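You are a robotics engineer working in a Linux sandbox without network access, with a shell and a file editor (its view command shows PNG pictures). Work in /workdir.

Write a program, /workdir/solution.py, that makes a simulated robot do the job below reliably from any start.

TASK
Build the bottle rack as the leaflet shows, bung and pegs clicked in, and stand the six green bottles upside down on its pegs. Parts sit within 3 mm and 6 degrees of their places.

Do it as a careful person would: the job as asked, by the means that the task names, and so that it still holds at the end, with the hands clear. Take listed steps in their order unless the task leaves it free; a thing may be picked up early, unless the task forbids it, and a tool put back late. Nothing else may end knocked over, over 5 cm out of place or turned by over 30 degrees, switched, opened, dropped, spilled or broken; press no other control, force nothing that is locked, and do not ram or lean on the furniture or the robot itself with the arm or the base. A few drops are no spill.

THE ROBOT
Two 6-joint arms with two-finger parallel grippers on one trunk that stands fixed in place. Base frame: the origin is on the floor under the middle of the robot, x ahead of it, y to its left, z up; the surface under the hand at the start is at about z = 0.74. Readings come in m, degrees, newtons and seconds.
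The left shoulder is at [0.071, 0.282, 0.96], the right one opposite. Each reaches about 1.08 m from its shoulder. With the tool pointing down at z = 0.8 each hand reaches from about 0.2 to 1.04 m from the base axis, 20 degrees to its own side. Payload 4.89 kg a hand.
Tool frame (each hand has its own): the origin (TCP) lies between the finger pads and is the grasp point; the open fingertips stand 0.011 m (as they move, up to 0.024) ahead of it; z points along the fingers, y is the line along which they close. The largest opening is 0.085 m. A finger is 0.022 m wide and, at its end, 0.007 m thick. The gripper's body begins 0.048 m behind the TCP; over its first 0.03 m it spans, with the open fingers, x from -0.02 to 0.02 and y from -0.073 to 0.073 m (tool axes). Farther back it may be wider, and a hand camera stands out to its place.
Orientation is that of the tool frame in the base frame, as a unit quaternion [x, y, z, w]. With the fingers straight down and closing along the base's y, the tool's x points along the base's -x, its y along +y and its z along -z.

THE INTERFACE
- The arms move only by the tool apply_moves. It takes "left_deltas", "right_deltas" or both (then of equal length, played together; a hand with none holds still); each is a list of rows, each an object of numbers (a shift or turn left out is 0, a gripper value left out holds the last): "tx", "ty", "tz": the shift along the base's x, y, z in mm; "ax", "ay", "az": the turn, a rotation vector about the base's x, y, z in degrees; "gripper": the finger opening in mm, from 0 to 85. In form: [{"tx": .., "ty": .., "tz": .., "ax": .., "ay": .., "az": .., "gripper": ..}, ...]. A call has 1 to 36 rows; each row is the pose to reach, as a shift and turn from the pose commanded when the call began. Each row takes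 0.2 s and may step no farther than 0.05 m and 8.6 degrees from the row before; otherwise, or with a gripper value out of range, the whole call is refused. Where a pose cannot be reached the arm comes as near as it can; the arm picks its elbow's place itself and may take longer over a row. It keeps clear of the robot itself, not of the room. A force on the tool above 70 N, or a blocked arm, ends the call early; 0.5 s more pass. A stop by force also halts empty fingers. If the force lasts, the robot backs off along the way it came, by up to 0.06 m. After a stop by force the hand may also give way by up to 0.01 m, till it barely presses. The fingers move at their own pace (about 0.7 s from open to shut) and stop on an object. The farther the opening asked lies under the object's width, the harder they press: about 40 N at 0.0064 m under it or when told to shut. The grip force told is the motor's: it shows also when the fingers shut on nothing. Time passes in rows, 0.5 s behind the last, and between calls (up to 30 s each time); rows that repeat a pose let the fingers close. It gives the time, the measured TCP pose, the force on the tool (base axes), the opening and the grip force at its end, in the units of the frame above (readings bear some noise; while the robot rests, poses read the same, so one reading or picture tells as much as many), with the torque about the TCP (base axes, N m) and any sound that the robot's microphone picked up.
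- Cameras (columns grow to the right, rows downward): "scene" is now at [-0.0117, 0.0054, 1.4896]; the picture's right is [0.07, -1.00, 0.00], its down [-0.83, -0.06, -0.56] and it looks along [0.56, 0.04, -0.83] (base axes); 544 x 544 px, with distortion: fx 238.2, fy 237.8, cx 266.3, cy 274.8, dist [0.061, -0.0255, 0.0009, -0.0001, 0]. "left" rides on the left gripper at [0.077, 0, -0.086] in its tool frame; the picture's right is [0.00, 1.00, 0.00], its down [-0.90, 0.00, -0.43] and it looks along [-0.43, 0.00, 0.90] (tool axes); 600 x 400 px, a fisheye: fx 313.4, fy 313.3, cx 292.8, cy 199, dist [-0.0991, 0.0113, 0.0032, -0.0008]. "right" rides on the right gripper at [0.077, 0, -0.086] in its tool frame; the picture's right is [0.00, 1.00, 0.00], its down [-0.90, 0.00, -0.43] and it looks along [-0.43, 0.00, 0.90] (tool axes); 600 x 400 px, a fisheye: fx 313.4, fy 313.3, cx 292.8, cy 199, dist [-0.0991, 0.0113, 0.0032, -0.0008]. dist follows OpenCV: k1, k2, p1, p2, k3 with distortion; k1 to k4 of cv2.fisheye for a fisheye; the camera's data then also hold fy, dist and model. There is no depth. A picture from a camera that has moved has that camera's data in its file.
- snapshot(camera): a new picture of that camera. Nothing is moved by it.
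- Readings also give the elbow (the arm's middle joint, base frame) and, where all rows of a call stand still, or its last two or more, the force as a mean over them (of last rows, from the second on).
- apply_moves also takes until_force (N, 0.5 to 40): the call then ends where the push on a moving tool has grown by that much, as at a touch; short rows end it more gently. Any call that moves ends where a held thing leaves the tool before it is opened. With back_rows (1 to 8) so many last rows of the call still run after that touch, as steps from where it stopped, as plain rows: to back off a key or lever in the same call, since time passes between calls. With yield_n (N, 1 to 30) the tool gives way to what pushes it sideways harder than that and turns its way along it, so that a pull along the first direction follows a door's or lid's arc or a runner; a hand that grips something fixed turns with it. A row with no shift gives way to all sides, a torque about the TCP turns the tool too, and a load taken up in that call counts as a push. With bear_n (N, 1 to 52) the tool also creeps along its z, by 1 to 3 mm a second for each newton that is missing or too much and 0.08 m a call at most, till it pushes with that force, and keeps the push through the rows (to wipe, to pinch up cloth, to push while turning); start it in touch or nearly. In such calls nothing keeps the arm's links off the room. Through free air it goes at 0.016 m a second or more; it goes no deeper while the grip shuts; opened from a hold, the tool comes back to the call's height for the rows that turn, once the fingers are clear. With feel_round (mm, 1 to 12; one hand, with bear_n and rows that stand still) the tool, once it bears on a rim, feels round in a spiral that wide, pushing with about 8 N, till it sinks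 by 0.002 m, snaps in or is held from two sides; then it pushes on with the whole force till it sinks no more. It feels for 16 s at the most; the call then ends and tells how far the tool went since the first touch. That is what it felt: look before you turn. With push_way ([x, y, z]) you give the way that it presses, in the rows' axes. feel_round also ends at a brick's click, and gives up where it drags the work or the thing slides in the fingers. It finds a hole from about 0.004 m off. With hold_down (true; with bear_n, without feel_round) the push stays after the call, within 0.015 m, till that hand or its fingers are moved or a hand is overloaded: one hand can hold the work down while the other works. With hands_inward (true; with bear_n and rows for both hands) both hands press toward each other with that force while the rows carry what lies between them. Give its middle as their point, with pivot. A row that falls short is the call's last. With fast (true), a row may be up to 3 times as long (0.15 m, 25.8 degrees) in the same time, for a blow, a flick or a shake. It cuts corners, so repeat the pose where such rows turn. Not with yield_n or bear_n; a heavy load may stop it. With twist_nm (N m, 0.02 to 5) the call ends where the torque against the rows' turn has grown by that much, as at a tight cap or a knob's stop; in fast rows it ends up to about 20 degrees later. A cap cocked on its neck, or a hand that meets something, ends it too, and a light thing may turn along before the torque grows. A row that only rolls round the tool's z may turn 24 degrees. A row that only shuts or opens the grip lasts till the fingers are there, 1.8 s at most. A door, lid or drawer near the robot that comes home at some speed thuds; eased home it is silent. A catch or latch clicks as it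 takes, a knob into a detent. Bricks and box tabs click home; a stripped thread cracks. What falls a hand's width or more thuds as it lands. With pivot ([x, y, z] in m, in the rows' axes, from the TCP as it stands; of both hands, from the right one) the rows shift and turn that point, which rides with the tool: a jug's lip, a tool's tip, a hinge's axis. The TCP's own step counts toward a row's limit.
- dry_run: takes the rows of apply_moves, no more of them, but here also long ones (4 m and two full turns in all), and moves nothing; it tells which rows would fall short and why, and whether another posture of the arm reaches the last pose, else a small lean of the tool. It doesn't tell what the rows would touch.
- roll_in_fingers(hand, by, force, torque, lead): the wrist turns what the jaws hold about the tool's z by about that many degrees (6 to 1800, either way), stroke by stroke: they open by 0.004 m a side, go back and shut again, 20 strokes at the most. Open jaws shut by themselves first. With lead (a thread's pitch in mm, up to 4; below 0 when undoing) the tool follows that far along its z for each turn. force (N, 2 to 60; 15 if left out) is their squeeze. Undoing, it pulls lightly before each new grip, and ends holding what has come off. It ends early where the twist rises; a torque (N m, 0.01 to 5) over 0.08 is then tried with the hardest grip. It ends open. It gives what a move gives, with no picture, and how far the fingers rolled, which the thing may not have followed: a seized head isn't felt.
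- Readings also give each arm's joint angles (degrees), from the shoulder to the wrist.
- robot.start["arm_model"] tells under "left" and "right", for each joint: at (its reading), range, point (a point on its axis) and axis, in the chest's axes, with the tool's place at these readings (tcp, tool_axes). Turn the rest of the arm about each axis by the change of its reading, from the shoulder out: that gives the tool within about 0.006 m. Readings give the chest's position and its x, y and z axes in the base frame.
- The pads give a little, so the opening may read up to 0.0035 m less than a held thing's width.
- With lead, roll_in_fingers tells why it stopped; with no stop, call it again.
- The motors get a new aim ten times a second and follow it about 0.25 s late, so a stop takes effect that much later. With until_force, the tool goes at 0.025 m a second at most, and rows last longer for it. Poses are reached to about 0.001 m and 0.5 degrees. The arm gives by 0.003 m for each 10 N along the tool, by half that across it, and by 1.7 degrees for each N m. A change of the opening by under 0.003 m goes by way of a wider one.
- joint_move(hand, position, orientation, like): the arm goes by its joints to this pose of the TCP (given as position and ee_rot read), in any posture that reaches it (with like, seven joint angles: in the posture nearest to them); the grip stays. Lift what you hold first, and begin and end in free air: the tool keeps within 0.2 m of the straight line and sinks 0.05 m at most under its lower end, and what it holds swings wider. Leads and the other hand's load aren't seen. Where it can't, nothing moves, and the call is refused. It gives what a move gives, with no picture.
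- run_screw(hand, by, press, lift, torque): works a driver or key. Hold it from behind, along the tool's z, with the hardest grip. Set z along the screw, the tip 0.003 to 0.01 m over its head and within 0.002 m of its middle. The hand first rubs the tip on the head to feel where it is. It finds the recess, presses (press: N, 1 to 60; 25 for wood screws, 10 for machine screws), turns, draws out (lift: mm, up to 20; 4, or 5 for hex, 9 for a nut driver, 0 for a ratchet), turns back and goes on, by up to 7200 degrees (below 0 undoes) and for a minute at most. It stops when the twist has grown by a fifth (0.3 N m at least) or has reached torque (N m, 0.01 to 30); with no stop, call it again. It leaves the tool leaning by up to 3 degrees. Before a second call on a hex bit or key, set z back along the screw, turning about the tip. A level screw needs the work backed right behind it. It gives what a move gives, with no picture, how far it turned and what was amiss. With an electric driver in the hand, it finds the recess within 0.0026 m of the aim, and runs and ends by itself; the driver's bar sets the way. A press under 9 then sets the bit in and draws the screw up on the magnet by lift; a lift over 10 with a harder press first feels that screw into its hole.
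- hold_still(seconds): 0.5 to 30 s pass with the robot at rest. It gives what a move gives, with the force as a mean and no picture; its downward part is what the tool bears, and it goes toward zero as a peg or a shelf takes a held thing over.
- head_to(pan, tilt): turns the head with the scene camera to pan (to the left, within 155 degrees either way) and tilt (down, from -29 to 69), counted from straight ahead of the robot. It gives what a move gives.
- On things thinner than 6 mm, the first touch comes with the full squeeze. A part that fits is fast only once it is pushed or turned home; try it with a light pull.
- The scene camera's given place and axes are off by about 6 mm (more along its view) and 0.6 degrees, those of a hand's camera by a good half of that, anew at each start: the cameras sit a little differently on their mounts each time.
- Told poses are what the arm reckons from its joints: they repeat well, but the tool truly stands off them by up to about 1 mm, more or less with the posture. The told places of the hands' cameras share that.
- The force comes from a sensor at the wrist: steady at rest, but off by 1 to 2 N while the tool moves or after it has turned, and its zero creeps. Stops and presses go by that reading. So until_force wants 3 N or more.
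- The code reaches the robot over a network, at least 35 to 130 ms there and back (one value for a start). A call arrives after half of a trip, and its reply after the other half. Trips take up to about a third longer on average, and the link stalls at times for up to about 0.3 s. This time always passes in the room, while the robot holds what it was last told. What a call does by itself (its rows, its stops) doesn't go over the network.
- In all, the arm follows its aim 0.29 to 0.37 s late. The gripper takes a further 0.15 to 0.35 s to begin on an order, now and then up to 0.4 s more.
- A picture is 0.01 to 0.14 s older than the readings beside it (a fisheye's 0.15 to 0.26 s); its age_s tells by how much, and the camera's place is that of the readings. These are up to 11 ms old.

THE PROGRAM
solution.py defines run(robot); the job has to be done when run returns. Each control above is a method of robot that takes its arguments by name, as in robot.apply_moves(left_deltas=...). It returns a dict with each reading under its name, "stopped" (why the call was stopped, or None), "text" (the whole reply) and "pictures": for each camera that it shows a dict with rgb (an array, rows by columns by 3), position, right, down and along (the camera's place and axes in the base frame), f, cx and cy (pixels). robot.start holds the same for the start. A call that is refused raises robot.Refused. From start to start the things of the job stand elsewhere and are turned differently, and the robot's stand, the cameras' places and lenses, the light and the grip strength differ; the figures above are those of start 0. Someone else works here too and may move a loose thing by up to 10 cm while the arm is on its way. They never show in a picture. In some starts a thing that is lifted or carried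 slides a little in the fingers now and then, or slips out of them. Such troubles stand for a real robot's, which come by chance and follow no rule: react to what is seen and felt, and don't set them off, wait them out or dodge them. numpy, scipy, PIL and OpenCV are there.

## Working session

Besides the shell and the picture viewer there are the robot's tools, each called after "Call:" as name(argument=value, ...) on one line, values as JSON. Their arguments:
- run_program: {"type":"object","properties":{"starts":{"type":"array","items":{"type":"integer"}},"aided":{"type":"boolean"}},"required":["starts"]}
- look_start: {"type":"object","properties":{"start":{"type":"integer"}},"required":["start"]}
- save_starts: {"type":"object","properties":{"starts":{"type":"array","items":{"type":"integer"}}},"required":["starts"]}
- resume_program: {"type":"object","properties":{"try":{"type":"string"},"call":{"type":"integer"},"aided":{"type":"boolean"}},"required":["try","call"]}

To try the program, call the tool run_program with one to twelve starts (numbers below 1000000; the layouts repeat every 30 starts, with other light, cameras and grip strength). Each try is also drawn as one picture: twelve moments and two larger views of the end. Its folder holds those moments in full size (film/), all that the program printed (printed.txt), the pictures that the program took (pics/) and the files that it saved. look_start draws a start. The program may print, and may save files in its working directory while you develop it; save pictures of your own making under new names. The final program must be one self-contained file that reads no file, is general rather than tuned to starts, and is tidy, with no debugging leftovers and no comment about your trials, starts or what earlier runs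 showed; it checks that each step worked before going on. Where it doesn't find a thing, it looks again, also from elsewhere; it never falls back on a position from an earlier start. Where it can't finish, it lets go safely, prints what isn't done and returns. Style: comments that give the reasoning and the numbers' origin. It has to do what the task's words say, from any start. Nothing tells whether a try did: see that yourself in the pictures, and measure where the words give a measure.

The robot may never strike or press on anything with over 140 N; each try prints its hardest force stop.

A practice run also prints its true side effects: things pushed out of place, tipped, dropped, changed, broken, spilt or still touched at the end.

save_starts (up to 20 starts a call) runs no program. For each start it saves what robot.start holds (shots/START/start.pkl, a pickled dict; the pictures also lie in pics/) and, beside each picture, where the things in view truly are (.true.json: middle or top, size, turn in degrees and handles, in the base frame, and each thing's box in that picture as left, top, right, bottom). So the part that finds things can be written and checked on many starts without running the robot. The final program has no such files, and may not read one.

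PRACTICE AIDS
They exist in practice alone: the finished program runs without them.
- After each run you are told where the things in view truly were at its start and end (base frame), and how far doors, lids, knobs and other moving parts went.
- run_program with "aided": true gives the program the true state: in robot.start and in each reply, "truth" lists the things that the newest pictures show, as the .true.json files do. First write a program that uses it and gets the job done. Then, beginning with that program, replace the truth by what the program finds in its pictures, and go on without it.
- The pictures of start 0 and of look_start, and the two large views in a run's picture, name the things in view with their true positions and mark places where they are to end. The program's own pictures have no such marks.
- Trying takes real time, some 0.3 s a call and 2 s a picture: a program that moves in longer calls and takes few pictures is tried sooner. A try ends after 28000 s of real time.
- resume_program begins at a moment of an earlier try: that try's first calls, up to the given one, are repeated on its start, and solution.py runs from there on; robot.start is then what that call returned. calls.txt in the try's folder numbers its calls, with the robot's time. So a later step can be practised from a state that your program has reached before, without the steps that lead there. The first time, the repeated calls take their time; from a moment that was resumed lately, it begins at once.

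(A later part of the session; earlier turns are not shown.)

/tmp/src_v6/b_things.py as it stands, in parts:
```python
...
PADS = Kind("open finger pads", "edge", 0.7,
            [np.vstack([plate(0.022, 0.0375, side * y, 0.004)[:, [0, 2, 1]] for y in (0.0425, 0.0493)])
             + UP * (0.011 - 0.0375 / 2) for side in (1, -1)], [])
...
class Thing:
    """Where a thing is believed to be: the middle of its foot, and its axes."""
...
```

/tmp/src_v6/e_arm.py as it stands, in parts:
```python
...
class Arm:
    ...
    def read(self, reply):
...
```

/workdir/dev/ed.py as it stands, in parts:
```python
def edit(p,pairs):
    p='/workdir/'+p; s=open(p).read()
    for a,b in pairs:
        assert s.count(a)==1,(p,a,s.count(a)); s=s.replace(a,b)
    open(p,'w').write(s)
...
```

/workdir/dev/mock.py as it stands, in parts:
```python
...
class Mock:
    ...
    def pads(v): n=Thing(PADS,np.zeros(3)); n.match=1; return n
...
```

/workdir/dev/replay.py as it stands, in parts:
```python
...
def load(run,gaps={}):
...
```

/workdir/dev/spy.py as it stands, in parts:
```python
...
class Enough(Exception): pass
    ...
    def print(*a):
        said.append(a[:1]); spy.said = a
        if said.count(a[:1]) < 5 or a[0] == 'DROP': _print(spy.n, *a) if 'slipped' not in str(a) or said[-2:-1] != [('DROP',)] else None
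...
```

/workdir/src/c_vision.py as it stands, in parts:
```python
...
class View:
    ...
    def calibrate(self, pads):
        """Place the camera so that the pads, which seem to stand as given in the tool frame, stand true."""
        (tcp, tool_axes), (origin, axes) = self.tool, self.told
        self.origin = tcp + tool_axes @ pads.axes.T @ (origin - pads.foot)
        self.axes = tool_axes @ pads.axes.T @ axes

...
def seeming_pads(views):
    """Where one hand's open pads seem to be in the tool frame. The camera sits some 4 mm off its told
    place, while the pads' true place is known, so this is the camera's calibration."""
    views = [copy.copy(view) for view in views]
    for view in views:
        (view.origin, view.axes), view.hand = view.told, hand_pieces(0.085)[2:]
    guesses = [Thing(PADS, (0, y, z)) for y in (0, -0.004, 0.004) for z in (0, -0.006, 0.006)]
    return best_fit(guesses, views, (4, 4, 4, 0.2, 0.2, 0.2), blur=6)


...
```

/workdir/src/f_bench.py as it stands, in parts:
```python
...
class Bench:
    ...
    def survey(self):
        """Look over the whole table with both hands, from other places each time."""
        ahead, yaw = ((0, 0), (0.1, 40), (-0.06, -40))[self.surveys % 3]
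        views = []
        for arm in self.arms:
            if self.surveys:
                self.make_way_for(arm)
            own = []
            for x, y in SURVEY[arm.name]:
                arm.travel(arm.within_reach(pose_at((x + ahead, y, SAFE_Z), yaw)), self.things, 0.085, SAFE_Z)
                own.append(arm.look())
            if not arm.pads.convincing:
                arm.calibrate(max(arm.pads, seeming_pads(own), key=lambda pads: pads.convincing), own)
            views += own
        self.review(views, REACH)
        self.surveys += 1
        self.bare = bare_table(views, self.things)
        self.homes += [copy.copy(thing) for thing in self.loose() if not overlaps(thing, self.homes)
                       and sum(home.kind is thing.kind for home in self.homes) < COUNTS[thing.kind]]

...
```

```bash
cd /workdir && cat src/g_job.py; cat /tmp/t12.py
```

```text
# Ways to take and to put things

# The width at which a thing is taken, the opening to come with, the rise from which the fingers clear it,
# whether work can go on with this grip or the thing must be put down first, and the (cost, pose) options.
Grip = namedtuple("Grip", "width opening rise direct poses")
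LET_GO = 0.012                        # by so much the fingers open from a thing that they have put down
WEIGHTS = {BUNG: 0.1, RAIL: 0.8, PEG: 0.2, BOTTLE: 1.7}      # N, as the wrist feels them


def upright_grip(thing, width, opening, rise, floor, lead, slants, direct=True):
    """A grip from above, with the pads' lowest corner at floor over the thing's foot and its axis
    crossing the pads by lead ahead of the TCP. The first of the slants is preferred. A rail may be
    taken a little off its middle, to keep the knuckles from a neighbour."""
    yaws, shifts = ((0, 180), (0, 0.02, -0.02, 0.04, -0.04)) if thing.kind is RAIL else (range(0, 360, 10), (0,))
    poses = []
    for slant, yaw, shift in itertools.product(slants, yaws, shifts):
        sine, cosine = np.sin(np.radians(slant)), np.cos(np.radians(slant))
        point = thing.at((shift, 0, floor + (fingertip(width) - lead) * cosine + 0.011 * abs(sine)))
        axes = thing.axes @ axes_of(pose_at(point, yaw, slant))
        poses.append((2 * slants.index(slant) + 50 * abs(shift), pose_of(point - lead * axes[:, 2], axes)))
    return Grip(width, opening, rise, direct, poses)


def fallen_grip(thing, width, opening, rise, heights, depth, slants=(-150, 150)):
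    """A grip across a fallen thing at one of the heights along its axis, with the pads' lowest corner by up to
    depth under it. The slants count from its axis: the smaller they are, the easier it is to stand it up."""
    poses = []
    for height, yaw, slant in itertools.product(heights, (0, 180), range(slants[0], slants[1] + 1, 5)):
        point = thing.along(height)
        axes = thing.axes @ axes_of(pose_at(point, yaw, slant))
        sine, cosine = axes[2, 0], -axes[2, 2]
        if cosine < 0.5:
            continue
        inset = min(0.018, min(depth, point[2] - thing.lowest - 0.002) / (cosine + abs(sine)))
        tcp = point - axes @ (-np.sign(sine) * np.clip(0.011 - inset, 0, 0.02 * abs(sine)), 0, fingertip(width) - inset)
        palm = np.c_[tcp + [(0.02, 0, -0.048), (-0.02, 0, -0.048)] @ axes.T, (0, 0)]
        if clearance(palm, thing.spheres()) > 0:
            poses.append((abs(slant) / 20 + 3 * (1 - cosine) + 3 * heights.index(height), pose_of(tcp, axes)))
    return Grip(width, opening, rise, False, poses)


def rail_grips(rail):
    if rail.tilt < 50:
        # The last grip goes down to the rail's very foot, in case that an edge lies lower than it seems to.
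        return ([upright_grip(rail, 0.046, opening, 0.05, 0.007, 0.016, (0, 15, -15), rail.tilt < 1)
                 for opening in ((0.054,) if rail.tilt < 1 else (0.07, 0.054))]
                + [upright_grip(rail, 0.046, 0.062, 0.05, 0.001, 0.016, (0, 15, -15), False)])
    if rail.tilt > 130:
        # With a slant of 30 degrees it can be handed over just like a bottle, which turns it.
        as_it_lies = Thing(RAIL, rail.along(0.014), rail.axes @ about("x", 180))
        return [upright_grip(as_it_lies, 0.046, 0.064, 0.05, 0.002, 0.016, (30,)),
                upright_grip(as_it_lies, 0.046, 0.056, 0.05, 0.005, 0.016, (0, 15, -15), False)]
    side = np.sign(rail.axes[2, 1])
    as_it_lies = Thing(RAIL, rail.at((0, -side * 0.023, 0.007)), rail.axes @ about("x", -90 * side))
    return [upright_grip(as_it_lies, 0.014, 0.04, 0.05, 0.03, 0.016, (0, 15, -15), False)]


def grips_for(thing):
    """The ways to take a thing as it stands or lies, the best first."""
    if thing.kind is RAIL:
        return rail_grips(thing)
    if thing.tilt < 20:
        # The slant takes the palm off the top of a peg or bottle, and gives the camera a view of its foot.
        how = {BUNG: (0.0125, 0.04, 0.04, 0.0125, 0.012, (0, 15, 25)),      # by its knob
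               PEG: (0.015, 0.04, 0.065, 0.034, 0.0, (25, 15, 35)),
               BOTTLE: (0.026, 0.06, 0.05, 0.1265, 0.007, (30,))}           # by its neck
        return [upright_grip(thing, *how[thing.kind])]
    if thing.kind is BOTTLE:
        return [fallen_grip(thing, 0.056, 0.074, 0.08, (0.07,), 0.026, (-70, 60)),
                fallen_grip(thing, 0.056, 0.07, 0.08, (0.08,), 0.026, (65, 85)),
                fallen_grip(thing, 0.056, 0.064, 0.08, (0.06, 0.08, 0.04, 0.015), 0.01)]
    if thing.kind is PEG:
        # The upper half of its foot stands out above a rail or a rim that its shaft lies against.
        return [fallen_grip(thing, 0.015, 0.03, 0.05, (0.038,), 0.01, (-60, 50)),
                fallen_grip(thing, 0.015, 0.026, 0.05, (0.034,), 0.01, (-120, 120)),
                fallen_grip(thing, 0.03, 0.042, 0.05, (0.006,), 0.005),
                fallen_grip(thing, 0.03, 0.042, 0.05, (0.006,), -0.0005)]
    # The bung is taken by its flange or, being as long as it is wide, in whatever way there is room for.
    shifts = 0.005 * np.array([(0, 0, 0), (1, 0, 0), (-1, 0, 0), (0, 1, 0), (0, -1, 0), (0, 0, 1), (0, 0, 2)])
    return ([fallen_grip(thing, 0.022, 0.036, 0.04, (0.0085,), 0.007, (-most, most)) for most in (50, 150)]
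            + [upright_grip(Thing(BUNG, foot), 0.022, 0.038, 0.04, 0.003, 0.016, (0, 20, 35), False)
               for foot in np.r_[thing.middle[:2], thing.lowest] + shifts])


def placings(load, wanted, cost=0.0):
    """The (cost, pose) options that bring a load to where it is wanted, as it sits in the fingers now. Close over
    the table the hand can only lean so far; a rail then drops flat from the tilt that is left, and the bung
    either stands or topples into a new try."""
    leans = {BUNG: [(45, 20, 360), (45, 0, 360), (20, 10, 360)], RAIL: [(40, 45, 55)]}.get(wanted.kind, [(90, 10, 2)])
    turns = range(0, 360, 180 if wanted.kind is RAIL else 360 if 20 < wanted.tilt < 160 else 10)
    for (slant, swing, tolerance), turn in itertools.product(leans, turns):
        exact = pose_of(np.zeros(3), about("z", turn) @ wanted.axes @ load.held.axes.T)
        pose = np.r_[exact[:4], np.clip(exact[4:], (-slant, -swing), (slant, swing))]
        tilt, carried = np.linalg.norm(exact - pose), load.held.carried(pose[:3], axes_of(pose))
        if tilt <= tolerance:
            resting = carried.put_on(np.r_[wanted.middle[:2], wanted.lowest])
            yield cost + tilt / 5, shifted(pose, resting.foot - carried.foot)


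# The job


class Job:
    """Works through the leaflet one move at a time. Each move is chosen from what the hands hold
    and the seats lack, so after a setback the work goes on from whatever state the pictures show."""

    def __init__(self, robot):
        self.robot = robot
        self.arms = self.left, self.right = Arm(robot, "left"), Arm(robot, "right")
        self.bench = Bench(self.arms)
        self.focus = None             # the place of the latest work
        self.misfits = set()          # (thing, seat) pairs that went home without a click
        self.fumbles = []             # numbers of the grips that have failed since one held
        self.push = 15                # N; twice what a click takes

    def build(self):
        moves, troubled, most_done = 0, False, 0
        # Trying every peg on a stud takes up to 11 moves, and getting a fallen thing back about 8. After
        # 12 missed grasps in a row every grip has been tried, and more would only push things about.
        while moves < 45 and len(self.fumbles) < 12:
            moves, done = moves + 1, sum(bool(seat.thing) for seat in self.bench.seats)
            if done > most_done:
                moves, most_done = 0, done
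                self.bench.doubted.clear()
            try:
                if troubled:
                    self.recover()
                    troubled = False
                elif self.bench.missing() and self.bench.surveys < 2:
                    self.bench.survey()
                elif PAN in self.bench.missing():
                    raise Setback("the pan is not in sight")
                elif self.bench.next_seats():
                    self.advance(self.bench.next_seats())
                else:
                    self.bench.inspect(self.bench.pan.thing.foot)
                    if not self.bench.next_seats():
                        return
            except (Setback, self.robot.Refused) as setback:
                print("Setback: %s." % setback)
                troubled = True

    def recover(self):
        """Let what fell come to rest, free the empty hands, and see how things stand."""
        reply = self.robot.hold_still(seconds=3)
        for arm in self.arms:
            arm.read(reply)
            arm.take_measured_pose()
            arm.has_lost_load()
            arm.back_off()
        for thing in [thing for thing in self.bench.things if thing.lost]:
            self.bench.things.remove(thing)
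            self.focus = thing.middle
        self.free_empty_hands()
        if self.focus is None:
            self.bench.survey()
        else:
            self.bench.inspect(self.focus)

    def free_empty_hands(self):
        """Open the fingers from whatever they have caught, and draw back a hand that reaches in sideways."""
        for arm in self.arms:
            if not arm.load and arm.gap < 0.08:
                arm.release(arm.gap + 0.015)
            if not arm.load and abs(arm.pose[5]) > 45:
                arm.move(shifted(arm.pose, (0, arm.side * 0.08, 0)))

    def advance(self, seats):
        """Make the next move toward filling one of these seats, the farthest first."""
        seats = sorted(seats, key=lambda seat: -apart(seat.wanted().foot, self.right.base))

        def seats_for(thing):
            return [seat for seat in seats if seat.kind is thing.kind and (thing, seat) not in self.misfits]

        useless = [arm for arm in self.arms if arm.load and (arm.makeshift or not seats_for(arm.load.thing))]
        if useless:
            self.set_down(useless[0])
        elif self.right.load:
            seat = seats_for(self.right.load.thing)[0]
            {BUNG: self.click_in, RAIL: self.lay_rail, PEG: self.click_in, BOTTLE: self.stand_on_peg}[seat.kind](seat)
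        elif self.left.load:
            self.hand_over()
        else:
            parts = [thing for thing in self.bench.loose() if thing.kind in WEIGHTS and not self.bench.is_stuck(thing)]
            if self.misfits and not any(map(seats_for, parts)):
                self.misfits.clear()
                self.push = min(self.push + 5, 30)
            self.fetch(seats[0].kind, parts, list(filter(seats_for, parts)))

    def approach(self, arm, target, options, gaps, rise):
        """Bring the hand by the rise over the best of the poses that options() gives, with room for the fingers
        at these gaps, and measure the target and the load from there. Returns that pose as corrected."""
        for _ in range(3):
            pose = arm.choose(options(), gaps, rise, self.bench.besides(target))
            if pose is None:
                raise Setback("the %s hand has no room or no reach" % arm.name)
            self.focus = pose[:3]
            self.bench.make_way_for(arm, pose)
            arm.travel(shifted(pose, UP * rise), self.bench.things, None if arm.load else np.max(gaps))
            view = arm.look()
            if arm.load:
                arm.measure_load(view, self.bench.besides(arm.load.thing))
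            self.bench.confirm(target, view)
            corrected = min((option for _, option in options()), default=pose, key=lambda option:
                            angle_between(axes_of(option), axes_of(pose)) + 1000 * apart(option, pose))
            corrected[3] = pose[3] + wrap(corrected[3] - pose[3])
            if apart(corrected, pose) < 0.006:
                return corrected
        raise Setback("the measures under the %s hand do not settle" % arm.name)

    def fetch(self, kind, parts, fitting):
        """Pick up a part that has fallen, since it may lie in the way, or else the nearest of the
        fitting ones. If none of them can be got at, pick up a neighbour that hems them in."""
        needed = [thing for thing in parts if thing.tilt > 1]
        needed += sorted((thing for thing in fitting if thing not in needed),
                         key=lambda thing: (not thing.tumbled, apart(thing.foot, self.bench.pan.thing.foot)))
        neighbours = [thing for thing in parts
                      if thing not in needed and clearance(thing.spheres(), spheres_of(needed)) < 0.05]
        for thing in needed + neighbours:
            if thing.tumbled and thing.kind in (BUNG, PEG):
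                self.bench.examine(thing)
            self.bench.hemmed = needed if thing in neighbours else []
            if self.take(thing):
                return
        raise Setback("no %s is within sight and reach" % kind.name)

    def take(self, thing):
        """Lift a thing, if there is room and reach. What the hand that needs it cannot get,
        the other one takes, to put it down in a better place. Grips that failed are tried last."""
        user, helper = self.arms if thing.kind is BOTTLE or thing.kind is RAIL and thing.tilt > 130 else self.arms[::-1]
        grips, others = grips_for(thing), self.bench.besides(thing)
        for number, arm in itertools.product(sorted(range(len(grips)), key=self.fumbles.count), (user, helper)):
            width, opening, rise, direct, poses = grips[number]
            pose = arm.choose(poses, (opening, width), rise, others)
            if pose is None:
                continue
            arm.makeshift = arm is helper or not direct or bool(self.bench.hemmed)
            load = Load(thing, thing.relative_to(pose[:3], axes_of(pose)), width)
            if arm.makeshift and arm.choose(self.ways_down(load), width + LET_GO, 0.04, others) is None:
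                continue
            pose = self.approach(arm, thing, lambda: grips_for(thing)[number].poses, (opening, width), rise)
            self.fumbles.append(number)
            if arm.lower(pose, 8) > 0.005:
                arm.blocked.append(pose)
                raise Setback("something is in the way of the %s hand" % arm.name)
            arm.grip(thing, width)
            self.lift_off(arm, rise)
            self.fumbles.clear()
            return True
        return False

    def lift_off(self, arm, rise):
        """Lift the load, weighing it on the way. A thing that is jammed on a tray or in the pan would drag that over
        the table, so it is put back. Either adds 3 N or more, while the reading is good to about 1 N."""
        thing, idle = arm.load.thing, max(arm.pull, 0)      # less than zero means that the grip presses it down
        arm.lift(0.02, settle=3)
        if arm.pull - idle > WEIGHTS[thing.kind] + 2.2:
            arm.lift(-0.02)
            arm.release(arm.load.gap + LET_GO)
            self.bench.snagged.append(copy.copy(thing))
            raise Setback("a %s is stuck to what it stands on" % thing.kind.name)
        arm.lift(rise - 0.02)

    def ways_down(self, load):
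        return [option for cost, place in self.bench.resting_places(load.thing)
                for option in placings(load, place, cost)]

    def set_down(self, arm):
        """Put the load on a free place near by, upright if the grip allows. It is only let go once it is
        felt to land, at a height that its uncertain seat in the fingers can account for."""
        thing, opening = arm.load.thing, arm.load.gap + LET_GO
        pose = self.approach(arm, None, lambda: self.ways_down(arm.load), opening, 0.04)
        arm.lower(shifted(pose, -UP * 0.016), 4)
        if not -0.014 < arm.position[2] - pose[2] < 0.019:
            arm.blocked.append(pose)
            raise Setback("a %s has not landed where it was to be put down" % thing.kind.name)
        arm.release(opening)
        thing.become(min((place for _, place in self.bench.resting_places(thing)),
                         key=lambda place: 1000 * apart(place.foot, thing.foot) + abs(place.tilt - thing.tilt)))
        thing.tumbled = arm.makeshift
        arm.lift(0.06)

    def click_in(self, seat):
        """Press the bung or a peg home. Pegs look alike but do not each catch on every stud, so one that goes
        down in silence is drawn off again. One that stays high has missed: the chamfers take in 2 mm."""
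        arm, thing = self.right, self.right.load.thing
        for nudge in ((0, 0), (0.002, 0), (-0.002, 0), (0, 0.002), (0, -0.002)):
            pose = self.approach(arm, seat.base.thing, lambda: placings(arm.load, seat.wanted()), 0.035, 0.05)
            arm.clicked = False
            arm.move_exactly(shifted(pose, about("z", pose[3]) @ (*nudge, 0.013)))      # studs are 9 mm high
            arm.play([arm.pose], settle=12, bear_n=self.push, push_way=[0, 0, -1])
            if arm.clicked:
                self.let_go_in(seat, 0.035)
                return
            home = thing.kind is PEG and arm.position[2] - pose[2] < 0.004
            arm.lift(0.03)
            if home:
                break
        self.misfits.add((thing, seat))
        if not home:
            raise Setback("a %s does not go down in its place" % thing.kind.name)

    def let_go_in(self, seat, opening):
        seat.thing = self.right.load.thing
        self.right.release(opening)
        seat.thing.become(seat.wanted())
        self.right.lift(0.05, settle=1)

    def lay_rail(self, seat):
        """Lower a rail between its ribs, whose chamfers take in 3 mm. It hides the pan's ends from the camera, so
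        if it stays high it is tried to either side along its length. It counts as seated once pictures show it so."""
        arm, rail = self.right, self.right.load.thing
        pose = self.approach(arm, seat.base.thing, lambda: placings(arm.load, seat.wanted()), 0.056, 0.04)
        for nudge in (0, -0.003, 0.003, 0):
            nudged = shifted(pose, about("z", pose[3]) @ (nudge, 0, 0))
            arm.move_exactly(shifted(nudged, UP * 0.017))
            if arm.lower(shifted(nudged, -UP * 0.003), 8) < 0.007:
                break
        if arm.position[2] - pose[2] > 0.011:      # higher than on top of the ribs
            raise Setback("something is in the way of a rail")
        arm.release(0.056)
        rail.become(seat.wanted())
        arm.lift(0.04)
        self.bench.inspect(self.bench.pan.thing.foot)
        if seat.thing is None:
            raise Setback("a rail has not gone down between its ribs")

    def hand_over(self):
        """Pass a bottle, or a rail that has overturned, from the left hand to the right, level and above the
        rack. Both close vertically, since a bottle's weight would turn it between pads that closed sideways."""
        left, right, thing = self.left, self.right, self.left.load.thing
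        # Over the table, within the left arm's reach, and 20 degrees off the right wrist's singularity.
        self.focus = place = np.array([np.clip(self.bench.pan.thing.foot[0], 0.52, 0.6), 0.1, 1.02])
        left.travel(pose_at(place + UP * 0.1, 110, 30), self.bench.things)
        right.travel(pose_at(place + (0, -0.37, 0.04), 0, 30), self.bench.things, 0.085)
        left.move(pose_at(place, 180, 30, 90))
        left.makeshift = True      # if this fails, a new grip is more promising than a repeat
        if thing.kind is BOTTLE:
            right.move(pose_at(thing.along(-0.068), 0, 30, 90), settle=2)
            seen = fit(thing, [right.look()], (2, 5, 1, 1, 0, 4), blur=8, pivot=left.position)
            if not seen.convincing:
                raise Setback("the bottle in the left hand is not where it should be")
            thing.become(seen)
            point, width = thing.along(0.012), 0.056
        else:
            # As deep as the left hand's fingers and beside them, on the side of the rail's middle.
            to_middle = thing.along(0.007) - place
            point, width = place + (np.copysign(0.04, to_middle[0]), 2 * to_middle[1], 0), 0.046
            right.move(pose_at(point - (0, 0.08, 0), 0, 30, 90))
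        right.move_exactly(pose_at(point, 0, 30, 90))
        right.makeshift = thing.kind is RAIL
        right.grip(thing, width)
        left.release(0.06)
        left.move(shifted(left.pose, (0, 0.08, 0)))
        self.bench.make_way_for(right)
        right.move(pose_at(place + (0, -0.17, 0.09), 0, 30))

    def stand_on_peg(self, seat):
        """Lower a bottle over its peg until its mouth is felt to land, and see that it stays when let go."""
        arm, bottle = self.right, self.right.load.thing
        pose = self.approach(arm, seat.base.thing, lambda: placings(arm.load, seat.wanted()), 0.068, 0.09)
        arm.move_exactly(shifted(pose, UP * 0.076))      # the peg reaches 67 mm into the bottle
        arm.lower(shifted(pose, -UP * 0.016), 6)
        # Its length in the fingers is only known to 7 mm, being seen end-on.
        if not -0.014 < arm.position[2] - pose[2] < 0.012:
            arm.move(shifted(pose, UP * 0.09), 0.01)
            raise Setback("a bottle has not landed on the foot of its peg")
        self.let_go_in(seat, 0.068)
        if arm.look().lacks(bottle, self.bench.besides(bottle)):
            seat.thing, bottle.lost = None, True
            raise Setback("a bottle has not stayed on its peg")

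    def finish(self):
        """Put down what the hands hold, take them clear, and tell how far the job got."""
        for arm in self.arms:
            for way in (self.set_down, self.set_down, self.set_down_below):
                with contextlib.suppress(Setback, self.robot.Refused):
                    if arm.load:
                        way(arm)
        with contextlib.suppress(Setback, self.robot.Refused):
            self.free_empty_hands()
            self.bench.make_way_for()
        undone = ["%s (%d of %d in place)" % (name, sum(bool(seat.thing) for seat in seats), len(seats))
                  for name, seats in self.bench.steps.items() if not all(seat.thing for seat in seats)]
        print("Not done: %s." % ", ".join(undone) if undone else "The rack is built and holds the six bottles.")

    @staticmethod
    def set_down_below(arm):
        arm.lower(shifted(arm.pose, UP * (TABLE_Z - arm.load.thing.lowest)), 4)
        arm.release(arm.load.gap + LET_GO)


def run(robot):
    job = Job(robot)
    try:
        job.build()
    finally:
        job.finish()
exec(open('/workdir/dev/replay.py').read())
L=entries('038_start68')
print(L[8]['reply'].keys(), L[8]['reply']['text'])
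V=[]
for n in (8,10,12,14):
    v=view_at(L,n); V.append(v); print(n,v.told[0]*1000,L[n-1]['reply']['right_finger_gap'],v.d['age_s'])
p=seeming_pads(V); print(p.foot*1000,p.match)
for v in V: p=seeming_pads([v]); print(p.foot*1000,p.match)
g=load('038_start68'); print(g.names[:8]); print([np.abs(g(a).image-b.image).max() for a,b in zip(g.names[3:7],V)])
```

```bash
cd /workdir && cat dev/ed.py && cat dev/reg.py && cat dev/replay.py && python - <<'E'
import sys; sys.path.insert(0,'dev')
from ed import *
edit('src/c_vision.py',[("""    guesses = [Thing(PADS, (0, y, z)) for y in (0, -0.004, 0.004) for z in (0, -0.006, 0.006)]
""","""    guesses = [Thing(PADS, np.multiply(signs, (0.004, 0.004, 0.006)))
               for signs in itertools.product((0, -1, 1), repeat=3)]
""")])
E
sh dev/build.sh; time python /tmp/t12.py
```

```text
def edit(p,pairs):
    p='/workdir/'+p; s=open(p).read()
    for a,b in pairs:
        assert s.count(a)==1,(p,a,s.count(a)); s=s.replace(a,b)
    open(p,'w').write(s)
def between(p,a,b,new):
    p='/workdir/'+p; s=open(p).read(); assert s.count(a)==1,(a,s.count(a)); i=s.index(a); j=s.index(b,i)
    open(p,'w').write(s[:i]+new+s[j:])
"""vision regression on logged runs: reg.py survey|hover [gain=1] [runs=pattern]"""
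exec(open('/workdir/dev/log.py').read().split("if __name__")[0])
import common,os
A=dict(gain='1',runs='01[68]_*'); A.update(x.split('=') for x in sys.argv[2:]); GAIN=float(A['gain'])
def small(run):
    f=f'/tmp/small_{run}.pkl'
    if not os.path.exists(f): pickle.dump(entries(run)[:345],open(f,'wb'))
    L=pickle.load(open(f,'rb'))
    if GAIN!=1:
        for e in L:
            for p in e['reply']['pictures'].values(): p['png']=cv2.imencode('.bmp',np.uint8(np.clip(cv2.imdecode(p['png'],1)*GAIN,0,255)))[1]
    return L
runs=[r.split('/')[-1] for r in sorted(glob.glob('/workdir/runs/'+A['runs']))]; rng=np.random.default_rng(0); S={}
def note(k,run,n,e): S.setdefault(k,[]).append((run[4:],n,e))
for run in runs:
    if GAIN>1 and run.endswith('t12'): continue
    L=small(run)
    if A.get('true'):
        ns=[e['n'] for e in L if e['call']=='snapshot' and 'lay_rail' in e['stack'] and 'inspect' in e['stack']][:3]
        if len(ns)<3: continue
        if A['true']=='1':
            B=belief_at(L,ns[2]+1); pan=[b for b in B if b.kind is PAN][0]; p0=Thing(PADS,*L[-1]['pads']['right'][:2])
            p=trued_pads(p0,[view_at(L,n) for n in ns],pan,[b for b in B if b is not pan]); L[-1]['pads']['right']=(p.foot,p.axes,1)
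            if p.axes is p0.axes: print(run,'not trued')
    if sys.argv[1]=='survey':
        V=[view_at(L,n) for n in range(15) if L[n]['call']=='snapshot']; T=[true_thing(t) for t in common.truth(int(run.split('start')[1])%30)]
        for h in('left','right'):
            p=seeming_pads([v for v in V if v.side==h]); note('pads',run,h,np.r_[(p.foot-L[-1]['pads'][h][0])*1000,0,p.match*100,p.seen])
            for v in V:
                if v.side==h: v.calibrate(p)
        b=Bench([]); b.review(V,REACH)
        if b.missing(): print(run,'missing',[k.name for k in b.missing()])
        if b.pan.thing and abs(wrap(b.pan.thing.yaw-T[0].yaw))>5: print(run,'PAN YAW')
        for t in b.things:
            if t.kind is not LEAFLET: note(t.kind.name,run,0,err(t,T))
    else:
        for e in L[:-1]:
            n=e['n']; st=e['stack']
            if e['call']!='snapshot' or 'approach' not in st or 'set_down' in st: continue
            v=view_at(L,n); T=truth_at(L,n); B=belief_at(L,n+1); held=B[e['loads'][v.side]] if v.side in e['loads'] else None
            if held:
                h=min((t for t in T if t.kind is held.kind),key=lambda t:np.linalg.norm(t.middle-held.middle)); T.remove(h)
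                kinds=[{BUNG:PAN,RAIL:PAN,PEG:RAIL,BOTTLE:PEG}[held.kind]]
            else: kinds=[BUNG,PEG,RAIL,BOTTLE]
            t=min((t for t in T if t.kind in kinds),key=lambda t:min(apart(t.at((x,0,0)),v.tool[0]) for x in(STUDS if t.kind is RAIL and held else [0])),default=None)
            if t is None or t.t['tilt']>0 or t.kind is BUNG and t.foot[2]>.745: continue
            g=Thing(t.kind,t.foot+np.r_[rng.normal(0,0.002,2),0],t.axes); O=[o for o in T if o is not t]+([held] if held else [])
            f=refit(g,v,O); Y=about('z',pose_of(*v.tool)[3]); loc=(np.r_[v.tool[0][:2],t.foot[2]]-t.foot)@t.axes
            note(t.kind.name+(' under '+held.kind.name if held else ''),run,n,np.r_[Y.T@(f.at(loc)-t.at(loc))*1000,wrap(f.yaw-t.yaw),f.match*100,f.seen])
            for o in T:
                if o.kind in ROUND and o.t['tilt']==0 and o.foot[2]<0.75 and apart(o.foot,v.tool[0])<.3 and o is not t and v.lacks(o,[x for x in O+[t] if x is not o]): print('   lacks',run,n,o.kind.name)
for k,R in S.items():
    E=np.array([r[2] for r in R]); o=np.argsort(E[:,4])[:3]; w=np.argsort(-np.abs(E[:,:3]).max(1))[:2]
    print(k.ljust(17),len(E),'mean',E.mean(0)[:5].round(1),'sd',E.std(0)[:4].round(1),'| worst',*['%s:%s %s'%(R[i][0][5:],R[i][1],E[i,:4].round(1)) for i in w],'| low',*['%s:%s %d'%(R[i][0][5:],R[i][1],E[i,4]) for i in o])
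"""views of an unaided run from its pics/: vs=load(run); vs['051_right']"""
__name__='x'
exec(open('/workdir/dev/log.py').read())
import json,glob,os
def load(run,gaps={}):
    st=pickle.load(open('/workdir/shots/%d/start.pkl'%(int(run.split('start')[1])%30),'rb')); V={}
    for f in sorted(glob.glob(f'/workdir/runs/{run}/pics/*t.png')):
        name=os.path.basename(f)[:-4]; h=name[4:]
        if name[:3]=='000': continue
        d=json.load(open(f[:-3]+'json')); d['rgb']=cv2.imread(f)[:,:,::-1]
        o,a=View(st['pictures'][h],np.array(st[h+'_position']),Rotation.from_quat(st[h+'_ee_rot']).as_matrix(),0.085).told
        V[name]=(d,o,a)
    pads={}
    def get(name,gap=0.085):
        d,o,a=V[name]; R=np.array([d[k] for k in('right','down','along')]).T@a.T
        v=View(d,np.array(d['position'])-R@o,R,gap); v.d=d; v.name=name; v.side=name[4:]
        if v.side in pads: v.calibrate(pads[v.side])
        return v
    for h,n in(('left',3),('right',4)): pads[h]=seeming_pads([get(k) for k in [k for k in V if k[4:]==h][:n]])
    get.names=list(V)
    return get
built
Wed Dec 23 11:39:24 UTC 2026
dict_keys(['stopped', 'text', 'taken', 'truth', 'pictures']) taken
8 [ 78.2   0.7 -86.2] 0.0853 0.234
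10 [ 78.1   1.4 -86.2] 0.0853 0.232
12 [ 78.1   1.3 -86.1] 0.0853 0.213
14 [ 78.2   1.  -86.1] 0.0853 0.226
[ 4.87  2.26 -4.4 ] 0.9983699848128437
[ 4.93  1.9  -4.5 ] 1.0
[ 4.78  2.47 -4.35] 1.0
[ 4.78  2.45 -4.48] 0.9992570461247937
[ 4.94  2.14 -4.36] 1.0
['002_left', '005_left', '007_left', '010_right', '012_right', '015_right', '017_right', '020_right']
[np.float32(0.0), np.float32(0.0), np.float32(0.0), np.float32(0.0)]
real	0m5.751s
user	0m5.632s
sys	0m0.316s
```

```bash
cd /workdir && python - <<'E'
import sys; sys.path.insert(0,'dev')
from ed import *
edit('src/f_bench.py',[("""            if not arm.pads.convincing:
                arm.calibrate(max(arm.pads, seeming_pads(own), key=lambda pads: pads.convincing), own)
""","""            if not arm.pads.certain:
                arm.calibrate(max(arm.pads, seeming_pads(own), key=lambda pads: pads.convincing * pads.match), own)
""")])
E
sh dev/build.sh; nproc; cat > /tmp/t13.py <<'E'
import sys
RUN=sys.argv[1]
exec(open('/workdir/dev/replay.py').read())
g=load(RUN); out=[RUN]
for h,n in (('left',3),('right',4)):
    V=[g(k) for k in [k for k in g.names if k[4:]==h][:n]]
    p=seeming_pads(V); q=seeming_pads(V[1:2])
    out+=[h,(p.foot*1000).round(1),round(p.match,2),'d',round(float(np.abs(p.foot-q.foot).max()*1000),1)]
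print(*out)
E
ls runs | grep -E '^(026|035|038|025|024)_start' | OMP_NUM_THREADS=1 xargs -P 4 -n 1 python /tmp/t13.py 2>&1 | sort
```

```text
built
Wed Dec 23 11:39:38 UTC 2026
2
024_start16 left [ 0.5 -1.6  4. ] 0.98 d 0.2 right [-2.2 -2.6  4. ] 0.98 d 0.1
024_start17 left [-0.2  2.3  0.3] 0.98 d 0.1 right [ 0.9  1.4 -1.6] 1.0 d 0.1
024_start18 left [2.5 2.  2.1] 0.98 d 0.0 right [ 3.7 -1.8 -2. ] 0.99 d 0.1
024_start20 left [-1.6 -0.6 -2.5] 0.99 d 0.2 right [ 4.  -2.2 -4. ] 1.0 d 0.0
024_start21 left [ 0.2 -2.  -4.8] 0.99 d 0.1 right [ 4.   3.6 -2.4] 0.99 d 0.0
024_start22 left [ 0.8 -3.9 -3. ] 0.99 d 0.1 right [ 0.4  5.3 -0.5] 0.99 d 0.1
024_start23 left [1.3 1.9 0.8] 0.98 d 0.0 right [0.9 1.9 3.2] 0.98 d 0.1
024_start24 left [ 1.1 -0.1  1.2] 0.98 d 0.1 right [1.  1.2 4.6] 0.95 d 0.1
025_start26 left [-0.2  2.9 -5.1] 0.99 d 0.0 right [-1.  -0.5 -2.4] 0.97 d 0.4
025_start27 left [ 3.9  1.5 -0.5] 0.99 d 0.1 right [ 2.6 -2.5  1.4] 0.98 d 0.1
025_start46 left [-0.9 -3.3 -2.6] 0.98 d 0.0 right [-3.3  1.4  6.9] 0.95 d 0.2
025_start47 left [-3.6  3.1 -0.3] 0.98 d 0.0 right [0.8 3.1 3.1] 1.0 d 0.1
025_start48 left [-4.   1.1  6.1] 0.97 d 0.8 right [ 0.  -1.4  2.4] 0.98 d 0.1
025_start50 left [-1.4  1.  -7.4] 0.99 d 0.1 right [ 2.6  3.  -3.8] 0.99 d 0.0
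025_start51 left [-0.5 -1.4 -3.3] 0.99 d 0.1 right [ 0.5  0.7 -0.1] 0.98 d 0.0
025_start52 left [-2.7 -1.9  3. ] 0.99 d 0.1 right [-1.7  1.9 -2.2] 1.0 d 0.0
025_start53 left [ 1.2 -3.5 -4.3] 0.98 d 0.1 right [0.2 3.2 7.3] 0.9 d 0.1
025_start54 left [-2.4  3.7 -5.7] 0.98 d 0.1 right [-5.9  0.3 -3.2] 0.98 d 0.1
026_start120 left [ 0.5 -2.3  2.7] 0.97 d 0.1 right [-1.4 -0.4 -2.2] 1.0 d 0.0
026_start121 left [ 3.  -2.2  1.4] 0.98 d 0.1 right [ 1.1 -2.6 -1.9] 0.97 d 0.0
026_start122 left [-0.2 -0.1  1.2] 0.97 d 0.0 right [-2.8 -1.7  1.6] 1.0 d 0.1
026_start123 left [-1.2  0.3  3.3] 0.97 d 0.1 right [ 0.1 -1.1  0.6] 0.97 d 0.1
026_start124 left [ 0.5 -0.1 -7.9] 0.99 d 0.1 right [-0.2  1.5  1.5] 0.99 d 0.1
026_start125 left [ 1.7 -1.  -3. ] 0.99 d 0.1 right [-2.3 -6.   1.2] 0.9 d 0.1
026_start126 left [ 4.3 -2.6 -5.6] 0.99 d 0.1 right [-0.5  1.7  3.1] 0.99 d 0.0
026_start127 left [ 0.4 -2.  -1.5] 0.99 d 0.1 right [-1.7 -0.3 -1.1] 0.99 d 0.0
026_start128 left [0.2 0.5 0.9] 0.99 d 0.0 right [-2.4 -2.8 -0.5] 0.98 d 0.1
026_start129 left [-1.  -3.3 -0.4] 0.97 d 0.2 right [ 1.8  5.2 -6. ] 1.0 d 0.1
035_start130 left [ 3.6 -3.1 -4.9] 1.0 d 0.1 right [ 2.  -2.1 -0.3] 0.98 d 0.2
035_start131 left [ 2.6 -0.7 -1.6] 0.99 d 0.3 right [-1.3 -7.6 -2.2] 0.97 d 0.2
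035_start132 left [-1.6  1.1 -3.3] 0.99 d 0.0 right [-4.5  0.9  2.8] 0.99 d 0.1
035_start133 left [-0.1 -1.1 -4.9] 0.99 d 0.0 right [-1.  -0.7  0.7] 0.98 d 0.1
035_start134 left [-0.4 -2.7 -0.1] 0.98 d 0.0 right [-0.8 -1.8  0. ] 0.98 d 0.0
035_start135 left [-4.1 -0.1  0.7] 0.99 d 0.1 right [ 2.8 -2.2 -9.7] 0.99 d 0.1
035_start136 left [-0.2 -2.3  1.4] 0.98 d 0.0 right [ 0.8  0.2 -1.4] 1.0 d 0.0
035_start137 left [-4.2 -0.9  5.4] 0.97 d 0.1 right [-1.1  3.3  3.1] 0.99 d 0.1
035_start138 left [ 2.  -2.  -6.1] 1.0 d 0.0 right [1.1 3.4 6.7] 0.91 d 0.1
035_start139 left [1.  0.3 0.3] 0.97 d 0.1 right [ 1.   1.8 -3. ] 0.99 d 0.1
035_start140 left [ 1.6 -1.   0.9] 0.97 d 0.1 right [0.5 0.6 2.4] 0.98 d 0.1
035_start141 left [ 0.3  0.6 -4.5] 0.99 d 0.2 right [-6.7 -1.2  5.9] 0.97 d 0.1
038_start61 left [-0.4 -3.9  2.3] 0.97 d 0.1 right [ 4.9  0.  -6.6] 0.98 d 0.0
038_start62 left [ 0.4  0.5 -5.4] 1.0 d 0.1 right [-1.6  2.5 -0.2] 1.0 d 0.0
038_start63 left [-1.8  0.2  5.2] 0.96 d 0.1 right [-4.7 -2.   3.6] 0.97 d 0.0
038_start65 left [ 2.2 -1.9 -0.1] 0.99 d 0.1 right [-1.4  0.3 -2.1] 0.99 d 0.0
038_start66 left [-0.4 -3.2  2.3] 0.97 d 0.1 right [-2.7 -0.6  4.9] 0.99 d 0.0
038_start67 left [-3.3  2.1  4.1] 0.98 d 0.1 right [-3.   2.7  5.8] 0.95 d 0.1
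038_start68 left [ 0.6 -1.7  2.5] 0.96 d 0.0 right [ 3.   0.3 -3.9] 1.0 d 0.1
038_start69 left [-2.9  1.4  2.1] 0.96 d 0.0 right [ 2.5 -3.8 -5.6] 1.0 d 0.0
038_start70 left [-2.9 -2.1  5.7] 0.95 d 0.4 right [-0.1 -0.8  3.4] 0.98 d 0.1
038_start71 left [ 1.7 -0.1 -8.5] 0.99 d 0.1 right [ 3.9 -0.4  0. ] 0.99 d 0.0
038_start72 left [-1.   0.8  0.3] 0.98 d 0.0 right [-1.1 -1.3 -6.9] 0.99 d 0.0
038_start73 left [ 0.8 -0.8 -4.4] 1.0 d 0.0 right [-6.9 -0.4  3.8] 0.99 d 0.1
```

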